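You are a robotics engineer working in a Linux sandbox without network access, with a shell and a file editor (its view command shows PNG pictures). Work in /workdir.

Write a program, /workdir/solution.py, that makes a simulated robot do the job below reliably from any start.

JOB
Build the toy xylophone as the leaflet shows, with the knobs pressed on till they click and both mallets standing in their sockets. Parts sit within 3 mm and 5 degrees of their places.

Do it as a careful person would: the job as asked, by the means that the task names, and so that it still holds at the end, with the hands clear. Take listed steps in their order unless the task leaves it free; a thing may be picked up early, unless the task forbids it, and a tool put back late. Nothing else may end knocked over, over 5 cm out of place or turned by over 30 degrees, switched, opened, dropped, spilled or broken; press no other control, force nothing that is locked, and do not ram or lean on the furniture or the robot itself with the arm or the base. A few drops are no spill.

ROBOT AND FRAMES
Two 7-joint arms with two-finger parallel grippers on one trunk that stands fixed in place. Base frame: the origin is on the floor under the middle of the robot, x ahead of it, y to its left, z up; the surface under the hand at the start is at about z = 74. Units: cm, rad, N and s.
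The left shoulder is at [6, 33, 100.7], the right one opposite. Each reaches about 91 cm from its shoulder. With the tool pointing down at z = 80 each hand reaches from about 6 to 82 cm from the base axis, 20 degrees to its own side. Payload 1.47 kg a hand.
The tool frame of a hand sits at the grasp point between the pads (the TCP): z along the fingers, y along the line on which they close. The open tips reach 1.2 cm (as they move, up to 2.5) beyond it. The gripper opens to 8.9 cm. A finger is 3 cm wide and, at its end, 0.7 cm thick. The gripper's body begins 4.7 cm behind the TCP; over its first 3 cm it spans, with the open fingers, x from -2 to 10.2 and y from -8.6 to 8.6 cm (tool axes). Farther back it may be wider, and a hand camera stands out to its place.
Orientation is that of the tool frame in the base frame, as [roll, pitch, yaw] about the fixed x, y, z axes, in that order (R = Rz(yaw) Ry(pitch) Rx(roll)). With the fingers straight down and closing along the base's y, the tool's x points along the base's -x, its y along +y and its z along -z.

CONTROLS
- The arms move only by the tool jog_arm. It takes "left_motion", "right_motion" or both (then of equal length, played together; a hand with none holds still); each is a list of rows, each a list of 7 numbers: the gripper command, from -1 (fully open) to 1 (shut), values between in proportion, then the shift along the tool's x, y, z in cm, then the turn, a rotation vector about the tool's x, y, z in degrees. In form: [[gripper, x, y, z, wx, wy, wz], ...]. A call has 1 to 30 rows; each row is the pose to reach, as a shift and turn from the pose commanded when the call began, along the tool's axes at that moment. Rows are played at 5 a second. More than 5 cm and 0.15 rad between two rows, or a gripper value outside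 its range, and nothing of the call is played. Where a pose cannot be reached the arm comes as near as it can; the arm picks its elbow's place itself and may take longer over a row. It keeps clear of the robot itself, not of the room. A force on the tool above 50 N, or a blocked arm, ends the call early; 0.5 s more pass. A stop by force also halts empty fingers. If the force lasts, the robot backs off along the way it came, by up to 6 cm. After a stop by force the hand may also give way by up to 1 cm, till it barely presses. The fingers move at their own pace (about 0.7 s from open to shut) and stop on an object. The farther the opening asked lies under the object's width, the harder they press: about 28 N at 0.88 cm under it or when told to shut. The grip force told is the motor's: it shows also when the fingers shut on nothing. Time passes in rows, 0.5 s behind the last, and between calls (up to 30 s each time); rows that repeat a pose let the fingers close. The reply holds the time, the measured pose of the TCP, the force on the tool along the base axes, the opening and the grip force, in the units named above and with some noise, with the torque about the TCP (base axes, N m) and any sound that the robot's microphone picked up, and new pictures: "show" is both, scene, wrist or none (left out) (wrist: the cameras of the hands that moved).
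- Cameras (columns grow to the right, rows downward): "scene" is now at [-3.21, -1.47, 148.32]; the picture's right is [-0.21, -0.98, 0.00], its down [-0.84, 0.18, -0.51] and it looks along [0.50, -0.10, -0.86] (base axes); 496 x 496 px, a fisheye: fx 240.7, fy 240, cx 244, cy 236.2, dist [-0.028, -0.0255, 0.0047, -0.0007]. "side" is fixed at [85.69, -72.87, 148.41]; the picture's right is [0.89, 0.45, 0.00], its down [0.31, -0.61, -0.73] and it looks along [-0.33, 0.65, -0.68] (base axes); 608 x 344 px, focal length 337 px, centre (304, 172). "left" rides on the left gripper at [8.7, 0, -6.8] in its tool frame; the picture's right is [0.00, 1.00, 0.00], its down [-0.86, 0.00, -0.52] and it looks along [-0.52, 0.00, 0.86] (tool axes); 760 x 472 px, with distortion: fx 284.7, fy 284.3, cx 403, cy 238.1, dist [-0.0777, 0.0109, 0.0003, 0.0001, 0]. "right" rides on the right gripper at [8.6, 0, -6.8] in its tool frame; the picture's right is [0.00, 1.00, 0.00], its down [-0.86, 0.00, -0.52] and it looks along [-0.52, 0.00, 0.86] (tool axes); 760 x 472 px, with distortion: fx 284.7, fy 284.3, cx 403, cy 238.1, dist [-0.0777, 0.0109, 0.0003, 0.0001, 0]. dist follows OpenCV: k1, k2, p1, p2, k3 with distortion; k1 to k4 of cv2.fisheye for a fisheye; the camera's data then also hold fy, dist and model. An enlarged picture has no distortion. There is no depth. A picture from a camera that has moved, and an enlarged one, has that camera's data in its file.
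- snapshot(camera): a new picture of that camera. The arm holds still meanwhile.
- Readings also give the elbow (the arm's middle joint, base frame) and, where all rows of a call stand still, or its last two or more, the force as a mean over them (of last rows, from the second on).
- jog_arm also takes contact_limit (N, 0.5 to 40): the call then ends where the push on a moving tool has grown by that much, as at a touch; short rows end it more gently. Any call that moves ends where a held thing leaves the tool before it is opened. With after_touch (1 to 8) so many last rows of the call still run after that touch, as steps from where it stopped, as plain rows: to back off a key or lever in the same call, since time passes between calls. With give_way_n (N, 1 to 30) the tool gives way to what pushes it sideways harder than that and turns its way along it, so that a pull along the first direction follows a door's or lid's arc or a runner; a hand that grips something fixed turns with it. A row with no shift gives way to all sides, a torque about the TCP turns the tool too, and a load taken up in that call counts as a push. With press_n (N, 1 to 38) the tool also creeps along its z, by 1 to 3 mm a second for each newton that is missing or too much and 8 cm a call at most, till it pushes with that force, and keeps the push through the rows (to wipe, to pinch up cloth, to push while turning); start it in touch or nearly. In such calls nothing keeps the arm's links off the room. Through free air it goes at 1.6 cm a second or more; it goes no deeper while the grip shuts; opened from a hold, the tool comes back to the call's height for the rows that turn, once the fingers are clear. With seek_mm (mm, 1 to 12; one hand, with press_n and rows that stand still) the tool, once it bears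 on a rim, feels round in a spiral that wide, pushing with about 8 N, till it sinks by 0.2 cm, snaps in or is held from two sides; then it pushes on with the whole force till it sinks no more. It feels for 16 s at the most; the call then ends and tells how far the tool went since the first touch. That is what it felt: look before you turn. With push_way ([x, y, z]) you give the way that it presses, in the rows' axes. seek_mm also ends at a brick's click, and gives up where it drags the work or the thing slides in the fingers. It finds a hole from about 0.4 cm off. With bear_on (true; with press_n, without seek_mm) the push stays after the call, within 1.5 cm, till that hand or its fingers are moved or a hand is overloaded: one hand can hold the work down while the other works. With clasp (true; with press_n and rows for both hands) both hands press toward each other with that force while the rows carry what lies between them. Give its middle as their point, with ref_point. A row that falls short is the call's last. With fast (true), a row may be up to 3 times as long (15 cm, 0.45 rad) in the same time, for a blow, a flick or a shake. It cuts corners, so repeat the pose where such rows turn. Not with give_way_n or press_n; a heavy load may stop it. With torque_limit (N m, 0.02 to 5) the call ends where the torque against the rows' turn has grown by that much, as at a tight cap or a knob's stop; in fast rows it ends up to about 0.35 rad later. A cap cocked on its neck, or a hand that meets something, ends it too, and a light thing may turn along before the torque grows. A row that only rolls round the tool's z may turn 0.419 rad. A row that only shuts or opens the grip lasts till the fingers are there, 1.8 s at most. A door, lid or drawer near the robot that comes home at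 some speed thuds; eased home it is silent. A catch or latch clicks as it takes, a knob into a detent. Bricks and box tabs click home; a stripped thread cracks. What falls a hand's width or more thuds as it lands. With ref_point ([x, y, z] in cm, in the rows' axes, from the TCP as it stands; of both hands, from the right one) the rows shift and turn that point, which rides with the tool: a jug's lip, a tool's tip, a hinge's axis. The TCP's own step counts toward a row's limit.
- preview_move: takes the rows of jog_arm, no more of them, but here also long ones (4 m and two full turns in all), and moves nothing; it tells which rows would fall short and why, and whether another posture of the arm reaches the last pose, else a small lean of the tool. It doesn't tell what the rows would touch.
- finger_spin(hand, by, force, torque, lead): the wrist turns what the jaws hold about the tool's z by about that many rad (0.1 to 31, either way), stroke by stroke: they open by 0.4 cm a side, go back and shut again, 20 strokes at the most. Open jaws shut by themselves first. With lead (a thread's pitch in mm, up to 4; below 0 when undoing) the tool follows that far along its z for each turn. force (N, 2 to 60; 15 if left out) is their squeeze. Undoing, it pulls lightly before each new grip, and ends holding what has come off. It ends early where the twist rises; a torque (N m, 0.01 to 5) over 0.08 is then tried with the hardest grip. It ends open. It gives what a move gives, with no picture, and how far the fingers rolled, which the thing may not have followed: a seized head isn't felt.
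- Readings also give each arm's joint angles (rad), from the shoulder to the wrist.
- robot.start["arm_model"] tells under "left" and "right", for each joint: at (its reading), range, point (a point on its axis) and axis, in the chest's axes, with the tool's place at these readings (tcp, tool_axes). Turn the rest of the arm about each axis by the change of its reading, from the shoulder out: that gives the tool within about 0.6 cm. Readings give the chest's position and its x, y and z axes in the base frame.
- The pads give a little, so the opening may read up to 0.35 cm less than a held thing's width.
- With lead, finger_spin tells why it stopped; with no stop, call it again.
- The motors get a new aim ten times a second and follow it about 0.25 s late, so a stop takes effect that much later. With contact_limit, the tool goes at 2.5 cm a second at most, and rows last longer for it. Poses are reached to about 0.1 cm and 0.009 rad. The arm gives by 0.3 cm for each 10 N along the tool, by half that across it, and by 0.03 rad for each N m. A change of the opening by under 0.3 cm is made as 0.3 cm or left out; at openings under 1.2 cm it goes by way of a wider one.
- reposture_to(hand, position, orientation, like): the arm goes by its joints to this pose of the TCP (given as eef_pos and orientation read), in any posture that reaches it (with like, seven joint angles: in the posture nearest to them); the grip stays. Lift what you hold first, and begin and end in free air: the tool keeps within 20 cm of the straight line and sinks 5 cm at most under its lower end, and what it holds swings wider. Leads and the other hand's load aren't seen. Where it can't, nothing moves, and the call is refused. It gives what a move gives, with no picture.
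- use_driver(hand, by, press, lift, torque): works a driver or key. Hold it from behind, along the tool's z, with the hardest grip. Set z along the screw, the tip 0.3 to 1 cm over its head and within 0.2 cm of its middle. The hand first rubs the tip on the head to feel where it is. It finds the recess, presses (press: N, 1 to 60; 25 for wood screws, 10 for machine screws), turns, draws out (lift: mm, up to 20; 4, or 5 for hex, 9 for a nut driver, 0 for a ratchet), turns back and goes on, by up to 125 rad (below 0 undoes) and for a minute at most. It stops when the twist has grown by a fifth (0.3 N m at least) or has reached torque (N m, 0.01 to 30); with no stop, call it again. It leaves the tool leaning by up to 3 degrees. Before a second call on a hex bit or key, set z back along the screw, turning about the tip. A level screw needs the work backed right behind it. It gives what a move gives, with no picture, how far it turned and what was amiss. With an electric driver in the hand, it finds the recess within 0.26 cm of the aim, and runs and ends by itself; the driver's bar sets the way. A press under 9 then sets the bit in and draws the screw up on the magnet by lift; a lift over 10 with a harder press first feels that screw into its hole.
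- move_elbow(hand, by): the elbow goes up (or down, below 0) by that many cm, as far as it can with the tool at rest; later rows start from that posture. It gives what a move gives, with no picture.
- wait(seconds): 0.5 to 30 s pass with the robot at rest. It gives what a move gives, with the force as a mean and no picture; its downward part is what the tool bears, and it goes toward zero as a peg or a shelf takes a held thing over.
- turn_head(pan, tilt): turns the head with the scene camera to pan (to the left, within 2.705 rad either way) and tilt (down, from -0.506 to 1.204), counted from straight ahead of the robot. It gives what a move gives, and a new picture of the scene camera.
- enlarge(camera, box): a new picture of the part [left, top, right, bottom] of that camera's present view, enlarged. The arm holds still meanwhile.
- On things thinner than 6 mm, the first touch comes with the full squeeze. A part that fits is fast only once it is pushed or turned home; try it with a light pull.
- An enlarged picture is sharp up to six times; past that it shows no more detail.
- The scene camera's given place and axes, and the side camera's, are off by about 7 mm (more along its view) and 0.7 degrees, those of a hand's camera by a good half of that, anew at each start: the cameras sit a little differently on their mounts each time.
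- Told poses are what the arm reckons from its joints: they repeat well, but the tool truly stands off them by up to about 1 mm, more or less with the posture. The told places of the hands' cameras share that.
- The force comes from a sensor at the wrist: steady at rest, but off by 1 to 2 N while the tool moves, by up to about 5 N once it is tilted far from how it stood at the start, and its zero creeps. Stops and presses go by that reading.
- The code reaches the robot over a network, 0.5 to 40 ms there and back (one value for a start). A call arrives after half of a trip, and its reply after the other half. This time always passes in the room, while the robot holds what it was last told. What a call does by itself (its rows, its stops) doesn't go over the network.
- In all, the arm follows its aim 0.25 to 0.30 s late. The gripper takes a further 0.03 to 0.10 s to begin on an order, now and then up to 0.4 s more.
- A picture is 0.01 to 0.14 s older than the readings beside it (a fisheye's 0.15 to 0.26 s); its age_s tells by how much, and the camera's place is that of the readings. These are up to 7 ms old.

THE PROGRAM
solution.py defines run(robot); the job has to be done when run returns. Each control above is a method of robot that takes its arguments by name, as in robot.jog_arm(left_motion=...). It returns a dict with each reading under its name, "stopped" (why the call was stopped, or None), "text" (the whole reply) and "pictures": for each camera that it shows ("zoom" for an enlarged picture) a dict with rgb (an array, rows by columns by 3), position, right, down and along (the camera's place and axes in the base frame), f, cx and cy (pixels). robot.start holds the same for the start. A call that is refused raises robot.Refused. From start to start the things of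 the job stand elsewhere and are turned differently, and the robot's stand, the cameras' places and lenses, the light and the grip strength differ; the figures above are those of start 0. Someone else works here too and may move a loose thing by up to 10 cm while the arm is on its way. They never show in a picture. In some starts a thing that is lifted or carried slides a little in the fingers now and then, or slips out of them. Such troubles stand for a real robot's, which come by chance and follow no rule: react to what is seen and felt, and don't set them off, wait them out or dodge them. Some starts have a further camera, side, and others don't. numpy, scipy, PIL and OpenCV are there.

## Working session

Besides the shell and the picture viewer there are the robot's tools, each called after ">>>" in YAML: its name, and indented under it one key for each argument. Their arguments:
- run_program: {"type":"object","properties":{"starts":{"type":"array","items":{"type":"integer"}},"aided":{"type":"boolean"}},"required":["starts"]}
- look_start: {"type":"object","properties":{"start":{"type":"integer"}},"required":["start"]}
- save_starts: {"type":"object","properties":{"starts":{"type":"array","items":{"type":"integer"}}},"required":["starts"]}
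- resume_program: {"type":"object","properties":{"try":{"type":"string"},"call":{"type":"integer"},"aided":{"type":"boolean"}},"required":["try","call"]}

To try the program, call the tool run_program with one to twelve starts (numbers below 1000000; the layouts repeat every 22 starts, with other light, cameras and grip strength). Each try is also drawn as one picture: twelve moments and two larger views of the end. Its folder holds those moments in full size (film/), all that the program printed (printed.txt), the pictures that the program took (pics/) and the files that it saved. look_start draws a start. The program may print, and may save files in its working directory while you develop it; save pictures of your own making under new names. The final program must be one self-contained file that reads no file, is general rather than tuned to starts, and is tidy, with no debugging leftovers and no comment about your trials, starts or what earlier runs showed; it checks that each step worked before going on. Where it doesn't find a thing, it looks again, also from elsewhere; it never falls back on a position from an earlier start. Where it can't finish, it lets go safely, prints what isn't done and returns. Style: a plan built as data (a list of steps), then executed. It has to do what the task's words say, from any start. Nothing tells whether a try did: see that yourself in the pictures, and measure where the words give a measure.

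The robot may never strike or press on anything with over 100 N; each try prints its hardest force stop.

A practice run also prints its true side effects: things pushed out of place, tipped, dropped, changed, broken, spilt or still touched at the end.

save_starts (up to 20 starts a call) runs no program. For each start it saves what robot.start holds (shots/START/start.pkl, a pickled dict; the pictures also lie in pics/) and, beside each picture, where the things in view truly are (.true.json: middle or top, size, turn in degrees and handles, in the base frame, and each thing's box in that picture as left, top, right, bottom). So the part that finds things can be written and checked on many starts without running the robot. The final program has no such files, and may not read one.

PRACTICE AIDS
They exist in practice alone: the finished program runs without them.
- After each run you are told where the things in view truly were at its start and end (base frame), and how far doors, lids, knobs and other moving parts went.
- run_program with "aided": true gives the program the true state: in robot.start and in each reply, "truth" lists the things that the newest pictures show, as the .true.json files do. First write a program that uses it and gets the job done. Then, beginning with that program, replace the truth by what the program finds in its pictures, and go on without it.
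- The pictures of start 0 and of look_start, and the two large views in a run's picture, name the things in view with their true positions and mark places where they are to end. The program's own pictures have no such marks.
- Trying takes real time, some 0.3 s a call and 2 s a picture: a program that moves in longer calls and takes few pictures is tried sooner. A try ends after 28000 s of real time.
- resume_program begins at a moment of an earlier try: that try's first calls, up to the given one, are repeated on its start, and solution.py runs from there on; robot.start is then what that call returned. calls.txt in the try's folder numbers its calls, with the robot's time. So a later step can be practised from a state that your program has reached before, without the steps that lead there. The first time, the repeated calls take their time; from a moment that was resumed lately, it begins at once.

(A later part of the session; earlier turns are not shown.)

View /workdir/dev/a.png

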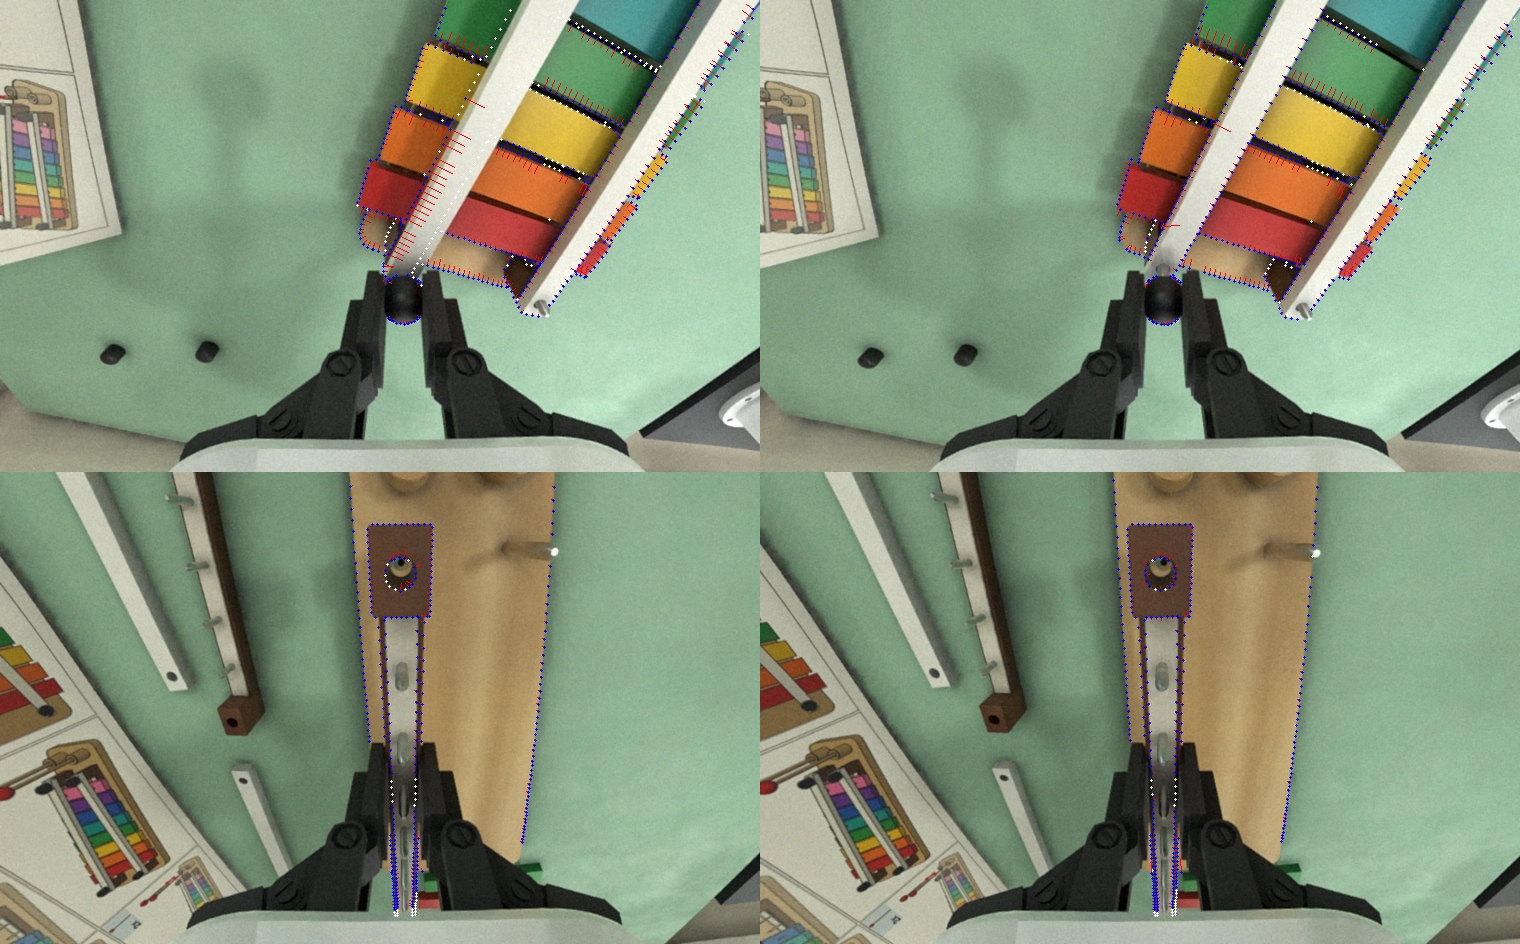

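```bash
cd /workdir && wc -l src/*.py && cat dev/build.sh && cat src/00_head.py src/10_solid.py src/20_kit.py
```

```text
  121 src/00_head.py
   82 src/10_solid.py
  234 src/20_kit.py
  131 src/30_view.py
  169 src/35_match.py
  205 src/40_find.py
  281 src/50_arm.py
  228 src/70_scene.py
  252 src/75_plan.py
  214 src/80_skill.py
   56 src/90_run.py
 1973 total
#!/bin/bash
# dev build: build.sh dev/run_x.py ; final: build.sh final
cd /workdir
if [ "$1" = final ]; then cat src/*.py | grep -v '#dbg$' > solution.py; else cat src/*.py dev/hooks.py $1 > solution.py; fi
python3 -m py_compile solution.py && wc -l solution.py; rm -rf __pycache__
"""Builds the toy xylophone of the leaflet: rails, bars, keeper strips, knobs, mallets.

Lengths are in cm and angles in rad. A pose is a 4 x 4 matrix. The parts are found by
fitting their outlines to the pictures of the hand cameras, which are calibrated first.
"""
import contextlib
import functools
import itertools
from dataclasses import dataclass, replace

import cv2
import numpy as np
from scipy import ndimage
from scipy.spatial import ConvexHull, cKDTree
from scipy.spatial.transform import Rotation

TABLE_Z = 74.0
UP = np.array([0.0, 0.0, 1.0])
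DEG = np.pi / 180
SIDES = (1, -1)


class Trouble(Exception):
    """Something did not go as planned."""


class NoWay(Trouble):
    """An arm cannot get to a pose, and has not moved."""


# ---------------------------------------------------------------- poses

def pose(at=(0, 0, 0), turn=(0, 0, 0)):
    """The pose with this place and this rotation vector."""
    T = np.eye(4)
    T[:3, :3] = cv2.Rodrigues(np.array(turn, float))[0]
    T[:3, 3] = at
    return T


def upright(x, y, z, yaw=0.0):
    return pose((x, y, z), (0, 0, yaw))


def spun(yaw):
    return pose(turn=(0, 0, yaw))


def tool(at, yaw, pitch=0.0, roll=0.0):
    """A tool that points down, its camera toward yaw; pitch swings the tips that way."""
    return (upright(*at, yaw) @ pose(turn=(np.pi, 0, 0)) @ pose(turn=(0, pitch, 0))
            @ pose(turn=(roll, 0, 0)))


def tool_angles(T):
    """Yaw, pitch and roll of a tool."""
    return np.array([yaw_of(T), np.arcsin(T[2, 0]), np.arctan2(-T[2, 1], -T[2, 2])])


def inv(T):
    out = np.eye(4)
    out[:3, :3] = T[:3, :3].T
    out[:3, 3] = -T[:3, :3].T @ T[:3, 3]
    return out


def apply(T, points):
    return np.asarray(points, float) @ T[:3, :3].T + T[:3, 3]


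def rotvec(R):
    return Rotation.from_matrix(R[:3, :3]).as_rotvec()


def twist(T):
    """Shift and rotation vector of a pose, as six numbers."""
    return np.r_[T[:3, 3], rotvec(T)]


def shifted(T, by):
    """T moved along the base axes."""
    return pose(by) @ T


def raised(T, by):
    return shifted(T, by * UP)


def yaw_of(T):
    return np.arctan2(T[1, 0], T[0, 0])


def wrap(angle):
    return (angle + np.pi) % (2 * np.pi) - np.pi


def norm(v, axis=None):
    return np.linalg.norm(v, axis=axis)


def unit(v):
    return v / np.maximum(np.linalg.norm(v, axis=-1, keepdims=True), 1e-12)


def blend(A, B, s):
    """The pose at the share s of the way from A to B."""
    T = A @ pose(turn=s * rotvec(inv(A) @ B))
    T[:3, 3] = (1 - s) * A[:3, 3] + s * B[:3, 3]
    return T


def apart(A, B):
    """Distance and angle between two poses."""
    return norm(A[:3, 3] - B[:3, 3]), norm(rotvec(inv(A) @ B))


def grid(*axes):
    """All combinations of these coordinates, as an array of points."""
    return np.stack(np.meshgrid(*axes, indexing="ij"), -1).reshape(-1, len(axes))


# ---------------------------------------------------------------- solids

class Solid:
    """A convex body of one material."""

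    def __init__(self, material, points):
        hull = ConvexHull(points)
        self.material, self.points = material, np.asarray(points, float)
        self.planes = np.unique(hull.equations.round(6), axis=0)
        self.centre = (self.points.min(0) + self.points.max(0)) / 2
        self.radius = norm(self.points - self.centre, 1).max()
        face, corner = np.nonzero(hull.neighbors > np.arange(len(hull.neighbors))[:, None])
        ends = np.stack([hull.simplices[face, (corner + k) % 3] for k in (1, 2)], 1)
        sides = hull.equations[np.stack([face, hull.neighbors[face, corner]], 1)]
        crease = norm(sides[:, 0] - sides[:, 1], 1) > 1e-5
        self.edges, self.sides = self.points[ends[crease]], sides[crease]

    def moved(self, T):
        return Solid(self.material, apply(T, self.points))

    def outline(self, eye):
        """The edges that form the outline, as seen from a point."""
        facing = self.sides[..., :3] @ eye + self.sides[..., 3] > 0
        return self.edges[facing[:, 0] != facing[:, 1]]

    def hit(self, eye, rays):
        """How far each unit ray from the eye runs till it enters the body."""
        depth = np.full(len(rays), np.inf)
        to_centre = self.centre - eye
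        near = np.nonzero(to_centre @ to_centre - (rays @ to_centre) ** 2 < self.radius ** 2)[0]
        if len(near):
            slope = rays[near] @ self.planes[:, :3].T
            slope[np.abs(slope) < 1e-9] = 1e-9
            t = -(self.planes[:, :3] @ eye + self.planes[:, 3]) / slope
            enter = np.where(slope < 0, t, 0).max(1)
            leave = np.where(slope > 0, t, np.inf).min(1)
            depth[near] = np.where(enter < leave, enter, np.inf)
        return depth

    def distance(self, points):
        """A lower bound for the distance of each point from the body, below 0 inside."""
        return (points @ self.planes[:, :3].T + self.planes[:, 3]).max(-1)

    def skin(self):
        """Points spread over the surface."""
        step = np.clip(self.radius / 20, 0.45, 1.0)
        points = grid(*(np.linspace(a, b, int((b - a) / step) + 2)
                        for a, b in zip(self.points.min(0), self.points.max(0))))
        outside = points @ self.planes[:, :3].T + self.planes[:, 3]
        nearest, by = outside.argmax(1), outside.max(1)
        onto = points - by[:, None] * self.planes[nearest, :3]
        return onto[np.abs(by) < step / 2]


def box(material, xs, ys, zs):
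    return Solid(material, grid(xs, ys, zs))


def ring(x, y, z, radius, sides):
    a = np.arange(sides) * 2 * np.pi / sides
    radius *= 2 / (1 + np.cos(np.pi / sides))
    return np.c_[x + radius * np.cos(a), y + radius * np.sin(a), np.full(sides, z)]


def lathe(material, x, y, profile, sides=20):
    """A turned body round an upright axis; the profile lists (radius, height)."""
    return Solid(material, np.concatenate([ring(x, y, z, r, sides) for r, z in profile]))


def cast(scene, eye, rays):
    """Depth and material of what each ray meets first; a scene lists (pose, solids)."""
    depth, material = np.full(len(rays), np.inf), np.full(len(rays), "table", "U8")
    for T, solids in scene:
        own_eye, own_rays = apply(inv(T), eye), rays @ T[:3, :3]
        for solid in solids:
            t = solid.hit(own_eye, own_rays)
            nearer = t < depth
            depth[nearer], material[nearer] = t[nearer], solid.material
    return depth, material


# ---------------------------------------------------------------- the kit and the plan

PLATE_TOP, FELT_TOP, SOCKET_TOP, PIN_TOP = 1.6, 2.9, 4.2, 4.45
BLOCK_TOP, KEEPER_TOP, POST_TOP = 4.5, 5.5, 6.5
POSTS = np.array([(-14.5, 4.347), (11.1, 2.581)])
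SOCKET = (14.7, 2.0)
BAR_COLOURS = ("red", "orange", "yellow", "green", "teal", "blue", "purple", "pink")


@dataclass(frozen=True)
class Pinch:
    """How a part that has toppled is gripped and stood up again."""
    places: list        # poses in the part: the pads meet there, closing along y
    width: float
    leans: tuple        # degrees from upright at which it may be let go on the table


@dataclass(eq=False)
class Kind:
    """A sort of thing: its shape, the colours it is found by, and how it is gripped."""
    name: str
    solids: list
    paints: tuple
    count: int = 1
    turns: int = 2              # how many turns about its z leave it as it was
    width: float = 0.0          # between the pads
    grip: tuple = (0.0, 0.0)    # the heights between which the pads lie on it
    offsets: tuple = (0.0,)     # grip places along it, the best first
    pinch: Pinch = None
    proof: float = 0.55         # the share of its outline that has to be seen

    @property
    def round(self):
        return self.turns > 2

    def bulk(self):
        return Solid("load", np.concatenate([solid.points for solid in self.solids]))

    @property
    def bounds(self):
        return np.array([self.bulk.points.min(0), self.bulk.points.max(0)])

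    def spine(self, count, inset=0.0):
        """Points along its long axis, from end to end but for the inset."""
        axis = np.eye(3)[2 * self.round]
        half = np.ptp(self.bounds, axis=0) @ axis / 2 - inset
        middle = self.bulk.centre if self.round else self.solids[0].centre
        return middle + np.linspace(-half, half, count)[:, None] * axis

    def alike(self, T):
        """All poses that fill the same space as this one."""
        return [T @ spun(2 * np.pi * k / self.turns) for k in range(self.turns)]

    def foot(self, T):
        """The height of the lowest point."""
        return apply(T, self.bulk.points)[:, 2].min()

    def tipped(self, angle):
        """The pose in which it touches the floor z = 0, tipped over, with its middle over 0."""
        T = pose(turn=(0, angle, 0) if self.round else (-angle, 0, 0))
        return shifted(T, (*-apply(T, self.bulk.centre)[:2], -self.foot(T)))


@dataclass(eq=False)
class Thing:
    kind: Kind
    pose: np.ndarray
    solids: list
    fetched: bool = False       # it has been laid down at a handier spot

    @property
    def place(self):
        return apply(self.pose, self.kind.bulk.centre)

    @property
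    def toppled(self):
        return self.pose[2, 2] < np.cos(45 * DEG)

    @property
    def tidy(self):
        """Whether it stands upright on the table, or in its holder."""
        return self.pose[2, 2] > np.cos(0.5 * DEG) and self.pose[2, 3] < TABLE_Z + 0.6

    def among(self, things):
        """Whether one of these things is of its kind and at its place."""
        return any(other.kind is self.kind and norm(other.place - self.place) < 1 for other in things)

    @property
    def skin(self):
        return apply(self.pose, np.concatenate([solid.skin for solid in self.solids]))


def hole(x, y, z, radius, material="black"):
    return lathe(material, x, y, [(radius, z - 0.01), (radius, z + 0.003)], 14)


def base_solids():
    corners = [(-15.46, 5.67), (15.46, 3.28)]
    solids = [Solid("wood", np.concatenate([ring(x, s * y, z, 1.2, 32) for x, y in corners
                                            for s in SIDES for z in (0.3, PLATE_TOP)]))]
    post = [(0.3, PLATE_TOP), (0.3, POST_TOP - 0.4), (0.13, POST_TOP)]
    for s in SIDES:
        solids += [lathe("steel", x, s * y, post) for x, y in POSTS]
        solids += [lathe("wood", SOCKET[0], s * SOCKET[1], [(1.0, PLATE_TOP), (1.0, SOCKET_TOP)])]
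    return solids


def rail_solids():
    solids = [box("brown", (-11.87, 11.87), (-0.7, 0.7), (0, 1.15)),
              box("white", (-11.87, 11.87), (-0.5, 0.5), (1.15, 1.3))]
    for s in SIDES:
        solids += [box("brown", (s * 11.87, s * 13.84), (-0.7, 0.7), (0, 2.9)),
                   hole(s * 12.83, 0, 2.9, 0.35)]
    pin = [(0.2, 1.3), (0.2, 2.5), (0.08, 2.85)]
    return solids + [lathe("steel", (k - 3.5) * 2.807, 0, pin, 10) for k in range(8)]


def strip_solids(material, length, width, holes_at, hole_radius):
    return ([box(material, (-length / 2, length / 2), (-width / 2, width / 2), (0, 1))]
            + [hole(s * holes_at, 0, 1, hole_radius) for s in SIDES])


def knob_solids():
    dome = [(0.9 * np.cos(a), 1.08 + 0.62 * np.sin(a)) for a in np.linspace(0, 1.45, 7)]
    return [lathe("black", 0, 0, [(0.9, 0)] + dome)]


def mallet_solids():
    head = [(1.1 * np.cos(a), 13.9 + 1.1 * np.sin(a)) for a in np.linspace(-1.45, 1.45, 11)]
    return [lathe("red", 0, 0, head), lathe("wood", 0, 0, [(0.3, 0), (0.3, 13)], 14)]


def edge_pinch(y, offsets, lean):
    """A strip that stands on its edge is gripped by its faces, and leant over till it falls."""
    return Pinch([pose((x, -y, 0.5), (s * np.pi / 2, 0, 0)) for x in offsets for s in SIDES],
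                 1.0, (lean,))


def bar_kind(colour, length):
    return Kind(f"{colour} bar", strip_solids(colour, length, 2.4, 0.276 * length, 0.275),
                (colour,), width=2.4, grip=(0.25, 1.0), offsets=(0, -2, 2, -4, 4),
                pinch=edge_pinch(0.8, (0, -3, 3), 48))


LONG_GRIPS = (4.5, 6, 3, 1.5, 0, 7.5, -2, -4, -6.5, 9)
BASE = Kind("base", base_solids(), ("wood",), turns=1, proof=0.45)
RAIL = Kind("rail", rail_solids(), ("brown", "walnut", "white", "grey"), count=2, width=1.4,
            grip=(0.2, 1.15), offsets=LONG_GRIPS,
            pinch=Pinch([upright(s * 12.85, 0, 2.4, np.pi / 2) for s in SIDES], 1.97, (15, 30)))
BARS = [bar_kind(colour, 15 - 0.7 * k) for k, colour in enumerate(BAR_COLOURS)]
KEEPER = Kind("keeper strip", strip_solids("white", 27.68, 1.4, 12.83, 0.35), ("white", "grey"),
              count=2, width=1.4, grip=(0.2, 1.0), offsets=LONG_GRIPS,
              pinch=edge_pinch(0.7, (0, -5, 5), 46))
KNOB = Kind("knob", knob_solids(), ("black",), count=4, turns=18, width=1.8, grip=(0.35, 1.2),
            pinch=Pinch([upright(0, 0, 0.7), pose((0, 0, 0.85), (np.pi / 2, 0, 0))], 1.8,
                        (0, 15, 30, 90, 105)))
MALLET = Kind("mallet", mallet_solids(), ("red",), count=2, turns=18, width=2.2, grip=(12.6, 15.2),
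              pinch=Pinch([upright(0, 0, 13.9)], 2.2, (86.5,)))
HOLDER = Kind("mallet holder", [box("walnut", (-4.5, 4.5), (-2.6, 2.6), (0, 4))],
              ("walnut", "brown"))
LEAFLET = Kind("leaflet", [Solid("white", [(x, s * 21.2, z) for s in SIDES for x, z in
                                           ((0, 0), (17, 29), (19.5, 29), (19.5, 0))])],
               ("white", "grey"))
PARTS = [RAIL, *BARS, KEEPER, KNOB, MALLET]


@dataclass(frozen=True, eq=False)
class Step:
    """Parts of one kind go into these seats, given in the frame of the base."""
    kind: Kind
    seats: list
    lead: float             # how far above its seat a part meets its posts, pins or socket
    drop: float = 0.0       # how far above its seat it is let go; below 0, only once it stands
    click: bool = False     # it has to be pressed till it clicks


def strip_seats(z):
    (x, y), (dx, dy) = POSTS.mean(0), POSTS[1] - POSTS[0]
    return [upright(x, s * y, z, s * np.arctan2(dy, dx)) for s in SIDES]


LAY_DOWN = Step(None, [], 0.0, drop=0.1)
PLAN = [
    Step(RAIL, strip_seats(PLATE_TOP), POST_TOP - PLATE_TOP, drop=0.2),
    *(Step(bar, [upright(-11.5 + 2.8 * k, 0, FELT_TOP, np.pi / 2)], PIN_TOP - FELT_TOP, drop=0.95)
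      for k, bar in enumerate(BARS)),
    Step(KEEPER, strip_seats(BLOCK_TOP), POST_TOP - BLOCK_TOP, drop=0.2),
    Step(KNOB, [upright(x, s * y, KEEPER_TOP) for x, y in POSTS for s in SIDES],
         POST_TOP - KEEPER_TOP, drop=0.25, click=True),
    Step(MALLET, [upright(SOCKET[0], s * SOCKET[1], PLATE_TOP) for s in SIDES],
         SOCKET_TOP - PLATE_TOP, drop=-0.3),
]


# ---------------------------------------------------------------- the hand

OPEN = 8.88
CAMERA = pose((8.66, 0, -6.73), (0, -31.1 * DEG, 0)) @ spun(np.pi / 2)
HAND_BODY = [
    Solid("hand", [*grid((-2.3, 2.6), (-5.1, 5.1), [-4.7]), *grid((-3.5, 3.7), (-5, 5), [-12]),
                   *grid((-3.7, 3.7), (-4.4, 4.4), [-15.5])]),
    box("hand", (-5.7, -3), (-1.9, 1.9), (-12.1, -8.1)),
    lathe("hand", 0, 0, [(4.6, -15), (4.6, -20)], 12),
]
CAMERA_BODY = [
    Solid("hand", [(x, s * 1.4, z) for s in SIDES for x, z in
                   ((7.4, -7.8), (9.9, -6.5), (11.2, -8.7), (8.9, -10), (3.6, -12.9), (3.6, -11.4))]),
]


def tip_of(gap):
    """How far the fingertips reach beyond the TCP."""
    return np.sqrt(5.5 ** 2 - (gap / 2 - 0.9) ** 2) - 3.02


@functools.lru_cache(maxsize=None)
def finger_solids(gap):
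    half, tip = gap / 2, tip_of(gap)
    knuckle = np.interp(gap, (0, 2.5, OPEN), (5.3, 6.5, 8.8)), -3.7 - 0.35 * gap
    link = [(half, tip - 4.1), (half + 1.5, tip - 4.1), knuckle, (5, -5 - 0.45 * gap), (1.5, -4.7)]
    solids = []
    for s in SIDES:
        solids += [box("finger", (-1.5, 1.5), (s * half, s * (half + 0.68)), (tip - 4.2, tip)),
                   box("finger", (-1.25, 1.25), (s * (half + 0.6), s * (half + 1.35)),
                       (tip - 4.7, tip - 1.1)),
                   Solid("hand", [(x, s * y, z) for x in (-1.55, 1.55) for y, z in link])]
    return solids


def hand_solids(gap):
    return finger_solids(round(gap, 1)) + HAND_BODY
```

```bash
cd /workdir && cat src/30_view.py src/35_match.py
```

```text
# ---------------------------------------------------------------- pictures

COLOURS = {
    "table": (135, 168, 138), "wood": (178, 146, 96), "brown": (72, 50, 38),
    "white": (190, 190, 176), "grey": (122, 126, 112), "black": (36, 39, 37),
    "red": (160, 52, 45), "orange": (203, 115, 55), "yellow": (185, 156, 36),
    "green": (44, 119, 55), "teal": (52, 147, 137), "blue": (52, 88, 150),
    "purple": (94, 61, 122), "pink": (199, 118, 147), "walnut": (98, 74, 53),
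}


def hue_space(rgb):
    """Two colour ratios and a damped brightness, so that shade matters little."""
    r, g, b = np.moveaxis(np.log(np.maximum(np.asarray(rgb, np.float32), 0) + 8), -1, 0)
    return np.stack([r - g, b - g, 0.13 * (r + g + b)], -1)


HUES = {name: hue_space(rgb) for name, rgb in COLOURS.items()}


def unlike(hues, wanted):
    """How far hues lie from a material's, allowing for shade and some shine."""
    off = hues - wanted
    light = off[..., 2] - np.clip(off[..., 2], -0.2, 0.06)
    strength = np.hypot(wanted[..., 0], wanted[..., 1])
    paler = -(off[..., 0] * wanted[..., 0] + off[..., 1] * wanted[..., 1]) / strength
    shine = np.clip(paler, 0, 0.5 * np.maximum(strength - 0.4, 0))
    return np.sqrt(off[..., 0] ** 2 + off[..., 1] ** 2 + 1.5 * light ** 2
                   - shine * (2 * paler - shine) + 1e-6)


class View:
    """A picture of a hand camera; the mount says how that camera differs from its told pose."""

    def __init__(self, picture, gain, mount, gap):
        self.told = pose(picture["position"])
        axes = np.array([picture[k] for k in ("right", "down", "along")]).T
        self.told[:3, :3] = Rotation.from_matrix(axes).as_matrix()
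        self.tool = self.told @ inv(CAMERA)
        self.pose = self.told @ mount
        self.focal = np.array([picture["f"], picture.get("fy", picture["f"])])
        self.centre = np.array([picture["cx"], picture["cy"]]) - 0.5
        self.dist = np.array(picture.get("dist", np.zeros(5)), float)
        self.own = [(self.tool, hand_solids(gap))]
        rgb = np.asarray(picture["rgb"], np.float32)
        self.size = np.array(rgb.shape[1::-1])
        self.gain = self.balance(rgb, gain)
        self.rgb = rgb * self.gain

    def balance(self, rgb, gain):
        """The gains that give the table its usual colour, starting from the last ones, if any."""
        pixels = grid(*(np.arange(0, side, 6) for side in self.size))
        x, y, _ = self.on_plane(pixels, TABLE_Z).T
        bare = self.silhouette(self.own, 6)[tuple(pixels.T[::-1])] == 0
        colours = rgb[tuple(pixels[bare & (x > 24) & (x < 98) & (np.abs(y) < 48)].T[::-1])]
        if gain is None:
            gain = COLOURS["table"] / np.median(colours, 0)
        for width in (0.2, 0.1):
            table = norm(hue_space(colours * gain) - HUES["table"], 1) < width
            if table.sum() > 300:
                gain = COLOURS["table"] / np.median(colours[table], 0)
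        return np.float32(gain)

    @property
    def eye(self):
        return self.pose[:3, 3]

    def distorted(self, xy):
        k1, k2, p1, p2, k3 = self.dist
        x, y = xy[..., 0], xy[..., 1]
        r = x * x + y * y
        s = 1 + r * (k1 + r * (k2 + r * k3))
        return np.stack([x * s + 2 * p1 * x * y + p2 * (r + 2 * x * x),
                         y * s + 2 * p2 * x * y + p1 * (r + 2 * y * y)], -1)

    def project(self, points):
        local = apply(inv(self.pose), points)
        xy = np.clip(local[..., :2] / np.maximum(local[..., 2:], 1e-3), -2.5, 2.5)
        return self.distorted(xy) * self.focal + self.centre

    def rays(self, pixels):
        seen = (np.asarray(pixels, float) - self.centre) / self.focal
        xy = seen.copy()
        for _ in range(8):
            xy += seen - self.distorted(xy)
        return unit(np.concatenate([xy, np.ones_like(xy[..., :1])], -1)) @ self.pose[:3, :3].T

    def on_plane(self, pixels, z):
        rays = self.rays(pixels)
        return self.eye + rays * (z - self.eye[2]) / np.minimum(rays[..., 2:], -1e-3)

    def inside(self, pixels, margin=4):
        return ((pixels > margin) & (pixels < self.size - 1 - margin)).all(-1)

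    def sample(self, pixels):
        """The colours at a 2-d array of pixels."""
        return cv2.remap(self.rgb, pixels.astype(np.float32), None, cv2.INTER_LINEAR,
                         borderMode=cv2.BORDER_REPLICATE)

    def read(self, image, points):
        """What an image of the same size holds where these points show; 0 outside."""
        pixels = self.project(points)
        shown = self.inside(pixels) & ((points - self.eye) @ self.pose[:3, 2] > 5)
        column, row = np.moveaxis((pixels * shown[..., None]).round().astype(int), -1, 0)
        return image[row, column] * shown

    def labels(self):
        """For each pixel, the index of the likest material, or -1."""
        hues = hue_space(cv2.GaussianBlur(self.rgb, (0, 0), 0.7))
        distances = np.array([unlike(hues, hue) for hue in HUES.values()])
        return np.where(distances.min(0) < 0.45, distances.argmin(0), -1).astype(np.int8)

    def mask(self, materials):
        return np.isin(self.labels, [list(HUES).index(m) for m in materials]).astype(np.uint8)

    def silhouette(self, scene, grow):
        """The pixels that the solids of a scene cover, grown by so many pixels."""
        covered = np.zeros(self.size[::-1], np.uint8)
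        share = np.linspace(0, 1, 6)[:, None, None]
        for T, solids in scene:
            for solid in solids:
                edges = solid.outline(apply(inv(T), self.eye))
                points = apply(T, share * edges[:, 0] + (1 - share) * edges[:, 1]).reshape(-1, 3)
                points = points[(points - self.eye) @ self.pose[:3, 2] > 1]
                if len(points) > 2:
                    corners = cv2.convexHull(self.project(points).round().astype(np.int32))
                    cv2.fillConvexPoly(covered, corners, 1)
        return cv2.dilate(covered, np.ones((2 * grow + 1,) * 2, np.uint8))


# ---------------------------------------------------------------- fitting outlines

GAMMA = 2.2
SWELL = 0.4     # px
WIDE_SEARCH = (24, 12, 6, 3, 2)


@dataclass
class Matches:
    """Points on the outline of a thing, and where a picture shows that outline."""
    view: View
    points: np.ndarray
    normals: np.ndarray
    pixels: np.ndarray
    weights: np.ndarray
    expected: int

    def errors(self, T):
        return ((self.view.project(apply(T, self.points)) - self.pixels) * self.normals).sum(1)

    def slopes(self, T, frame):
        """How the errors change as the thing shifts and turns in the axes of a frame."""
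        errors = self.errors(T)
        by_shift = np.stack([(self.errors(shifted(T, 1e-3 * axis)) - errors) / 1e-3
                             for axis in frame[:3, :3].T], 1)
        return np.c_[by_shift, np.cross(apply(inv(frame) @ T, self.points), by_shift)]


def outline_points(view, T, solids, spacing):
    """Evenly spread points on the outlines, with their directions and materials."""
    eye = apply(inv(T), view.eye)
    points, tangents, materials = [], [], []
    for solid in solids:
        edges = solid.outline(eye)
        lengths = norm(unit(edges[:, 1] - eye) - unit(edges[:, 0] - eye), 1) * view.focal[0]
        ends = np.cumsum(lengths)
        along = np.arange(spacing / 2, lengths.sum(), spacing)
        k = np.minimum(np.searchsorted(ends, along), len(ends) - 1)
        share = (ends[k] - along) / lengths[k]
        points.append(edges[k, 1] + share[:, None] * (edges[k, 0] - edges[k, 1]))
        tangents.append(unit(edges[k, 1] - edges[k, 0]))
        materials += [solid.material] * len(k)
    return np.concatenate(points), np.concatenate(tangents), np.array(materials, "U8")


def clear_outline(view, T, solids, scene, spacing):
    """The outline points that show between two materials, with their outward normals."""
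    points, tangents, own = outline_points(view, T, solids, spacing)
    world = apply(T, points)
    pixels = view.project(world)
    step = unit(view.project(apply(T, points + 0.01 * tangents)) - pixels)
    normals = step[:, ::-1] * (1, -1)
    keep = view.inside(pixels) & ((world - view.eye) @ view.pose[:3, 2] > 2)
    points, own, world, pixels, normals = (a[keep] for a in (points, own, world, pixels, normals))
    offsets = np.array([0, -2.6, -0.8, 0.8, 2.6])
    rays = view.rays(pixels + offsets[:, None, None] * normals)
    depth, seen = cast([(T, solids)] + scene + view.own, view.eye, rays.reshape(-1, 3))
    depth, seen = depth.reshape(5, -1), seen.reshape(5, -1)
    flip = seen[3] == own
    other = np.where(flip, seen[2], seen[3])
    keep = ((depth[0] > norm(world - view.eye, 1) - 0.15) & (seen[1] == seen[2])
            & (seen[3] == seen[4]) & ((seen[2] == own) != flip)
            & np.isin(own, list(HUES)) & np.isin(other, list(HUES)))
    normals = np.where(flip[:, None], -normals, normals)
    return points[keep], pixels[keep], normals[keep], own[keep], other[keep]


def edge_within(window):
    """Where a run of colours, half a pixel apart, changes, and how clearly.

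    The lens blurs light, not pixel values; shade on the inner side is discounted."""
    brightest = np.maximum(window.max((1, 2), keepdims=True), 30)
    light = brightest / GAMMA * (window / brightest) ** GAMMA
    inner, outer = light[:, 1:3].mean(1), light[:, -3:-1].mean(1)
    noise = (2 ** 2 * np.eye(3) + 0.15 ** 2 * inner[:, :, None] * inner[:, None]
             + 0.03 ** 2 * outer[:, :, None] * outer[:, None])
    axis = np.linalg.solve(noise, (inner - outer)[..., None])[..., 0]
    contrast = np.maximum((axis * (inner - outer)).sum(1), 1e-6)
    share = ((light[:, 3:-3] - outer[:, None]) * axis[:, None]).sum(2) / contrast[:, None]
    return (np.clip(share, -0.1, 1.1) - 0.5).sum(1) / 2, np.sqrt(contrast)


def match(view, T, solids, scene, reach):
    """Looks for the outline of a thing within `reach` pixels of where the pose T puts it."""
    spacing = 3.0 if len(solids) < 5 else 5.0
    points, pixels, normals, own, other = clear_outline(view, T, solids, scene, spacing)
    if not len(points):
        return Matches(view, points, normals, pixels, np.zeros(0), 0)
    pad = 6
    s = np.arange(-2 * int(reach) - pad, 2 * int(reach) + pad + 1) / 2
    line = pixels[:, None] + s[:, None] * normals[:, None]
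    beside = normals[:, None, ::-1] * (1, -1)
    profile = sum(view.sample(line + k * beside) for k in (-1, 0, 1)) / 3
    hues = hue_space(profile)
    from_own, from_other = (unlike(hues, np.array([HUES[m] for m in side])[:, None])
                            for side in (own, other))
    likeness = (from_other + 0.03) / (from_own + from_other + 0.06)
    at = np.arange(pad, len(s) - pad)
    drop = sum(likeness[:, at - k] - likeness[:, at + k] for k in (1, 2, 3, 4)) / 4
    fitting = np.exp(-(from_own[:, at - 4] / 0.6) ** 2 - (from_other[:, at + 5] / 0.8) ** 2)
    score = drop * fitting * (1 - 0.3 * (s[at] / (reach + 1)) ** 2)
    best = score.argmax(1)
    window = profile[np.arange(len(points))[:, None], at[best][:, None] + np.arange(-pad, pad + 1)]
    offset, contrast = edge_within(window)
    found = s[at[best]] + offset
    good = (score.max(1) > 0.13) & (contrast > 2)
    weights = np.clip(contrast / 8, 0, 1)
    return Matches(view, points[good], normals[good], (pixels + found[:, None] * normals)[good],
                   weights[good], len(points))


class Estimate:
    """A pose being fitted: a guess, and how far it may be off along and about a frame's axes.

    A seventh unknown is the swell: by how many pixels the whole outline looks too wide."""

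    def __init__(self, guess, spread, solids=(), frame=None):
        self.guess, self.spread, self.solids = guess, np.r_[spread, SWELL], solids
        self.frame = guess if frame is None else frame
        self.change = np.zeros(7)
        self.doubt, self.seen, self.expected = self.spread, 0, 0

    @property
    def pose(self):
        return self.frame @ pose(self.change[:3], self.change[3:6]) @ inv(self.frame) @ self.guess

    @property
    def share(self):
        """The share of its outline that the pictures show where it should be."""
        return self.seen / (self.expected + 4)


def resting(T, solids, spread=(3, 3, 0.06, 0.004, 0.004, 0.3)):
    """The estimate for a thing that may have shifted and turned on its support."""
    return Estimate(T, spread, solids, pose(T[:3, 3]))


def fit(views, estimates, scene, reaches=(12, 6, 3, 2), mount=None):
    """Fits the estimates to the pictures, and with them the camera's mount, if one is given."""
    unknowns = estimates + [mount] * (mount is not None)
    prior = np.concatenate([e.spread for e in unknowns]) ** -2.0
    for reach in reaches:
        found = [(k, match(view, e.pose, e.solids, scene + [
            (o.pose, o.solids) for o in estimates if o is not e], reach))
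            for k, e in enumerate(estimates) for view in views]
        for width in np.geomspace(reach, max(reach / 4, 0.7), 4):
            H, g = np.diag(prior), prior * np.concatenate([e.change for e in unknowns])
            for k, matches in found:
                e, T = estimates[k], estimates[k].pose
                errors = matches.errors(T) + e.change[6]
                J = np.zeros((len(errors), len(unknowns), 7))
                J[:, k, :6], J[:, k, 6] = matches.slopes(T, T @ inv(e.guess) @ e.frame), 1
                if mount:
                    J[:, -1, :6] = -matches.slopes(T, matches.view.pose)
                J = J.reshape(len(errors), len(prior))
                weights = (matches.weights / (1 + (errors / width) ** 2) / max(width, 1.2)) ** 2
                H, g = H + J.T @ (J * weights[:, None]), g + J.T @ (weights * errors)
            for e, step in zip(unknowns, np.linalg.solve(H, g).reshape(-1, 7)):
                e.change = e.change - step
            for view in views if mount else ():
                view.pose = view.told @ mount.pose
    for k, e in enumerate(estimates):
        own = [matches for j, matches in found if j == k]
        e.seen = sum((1 / (1 + ((m.errors(e.pose) + e.change[6]) / 1.3) ** 4)).sum() for m in own)
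        e.expected = sum(m.expected for m in own)
        e.doubt = np.sqrt(np.diag(np.linalg.inv(H)))[7 * k:7 * k + 6]
        fitted(views, e)  #dbg
```

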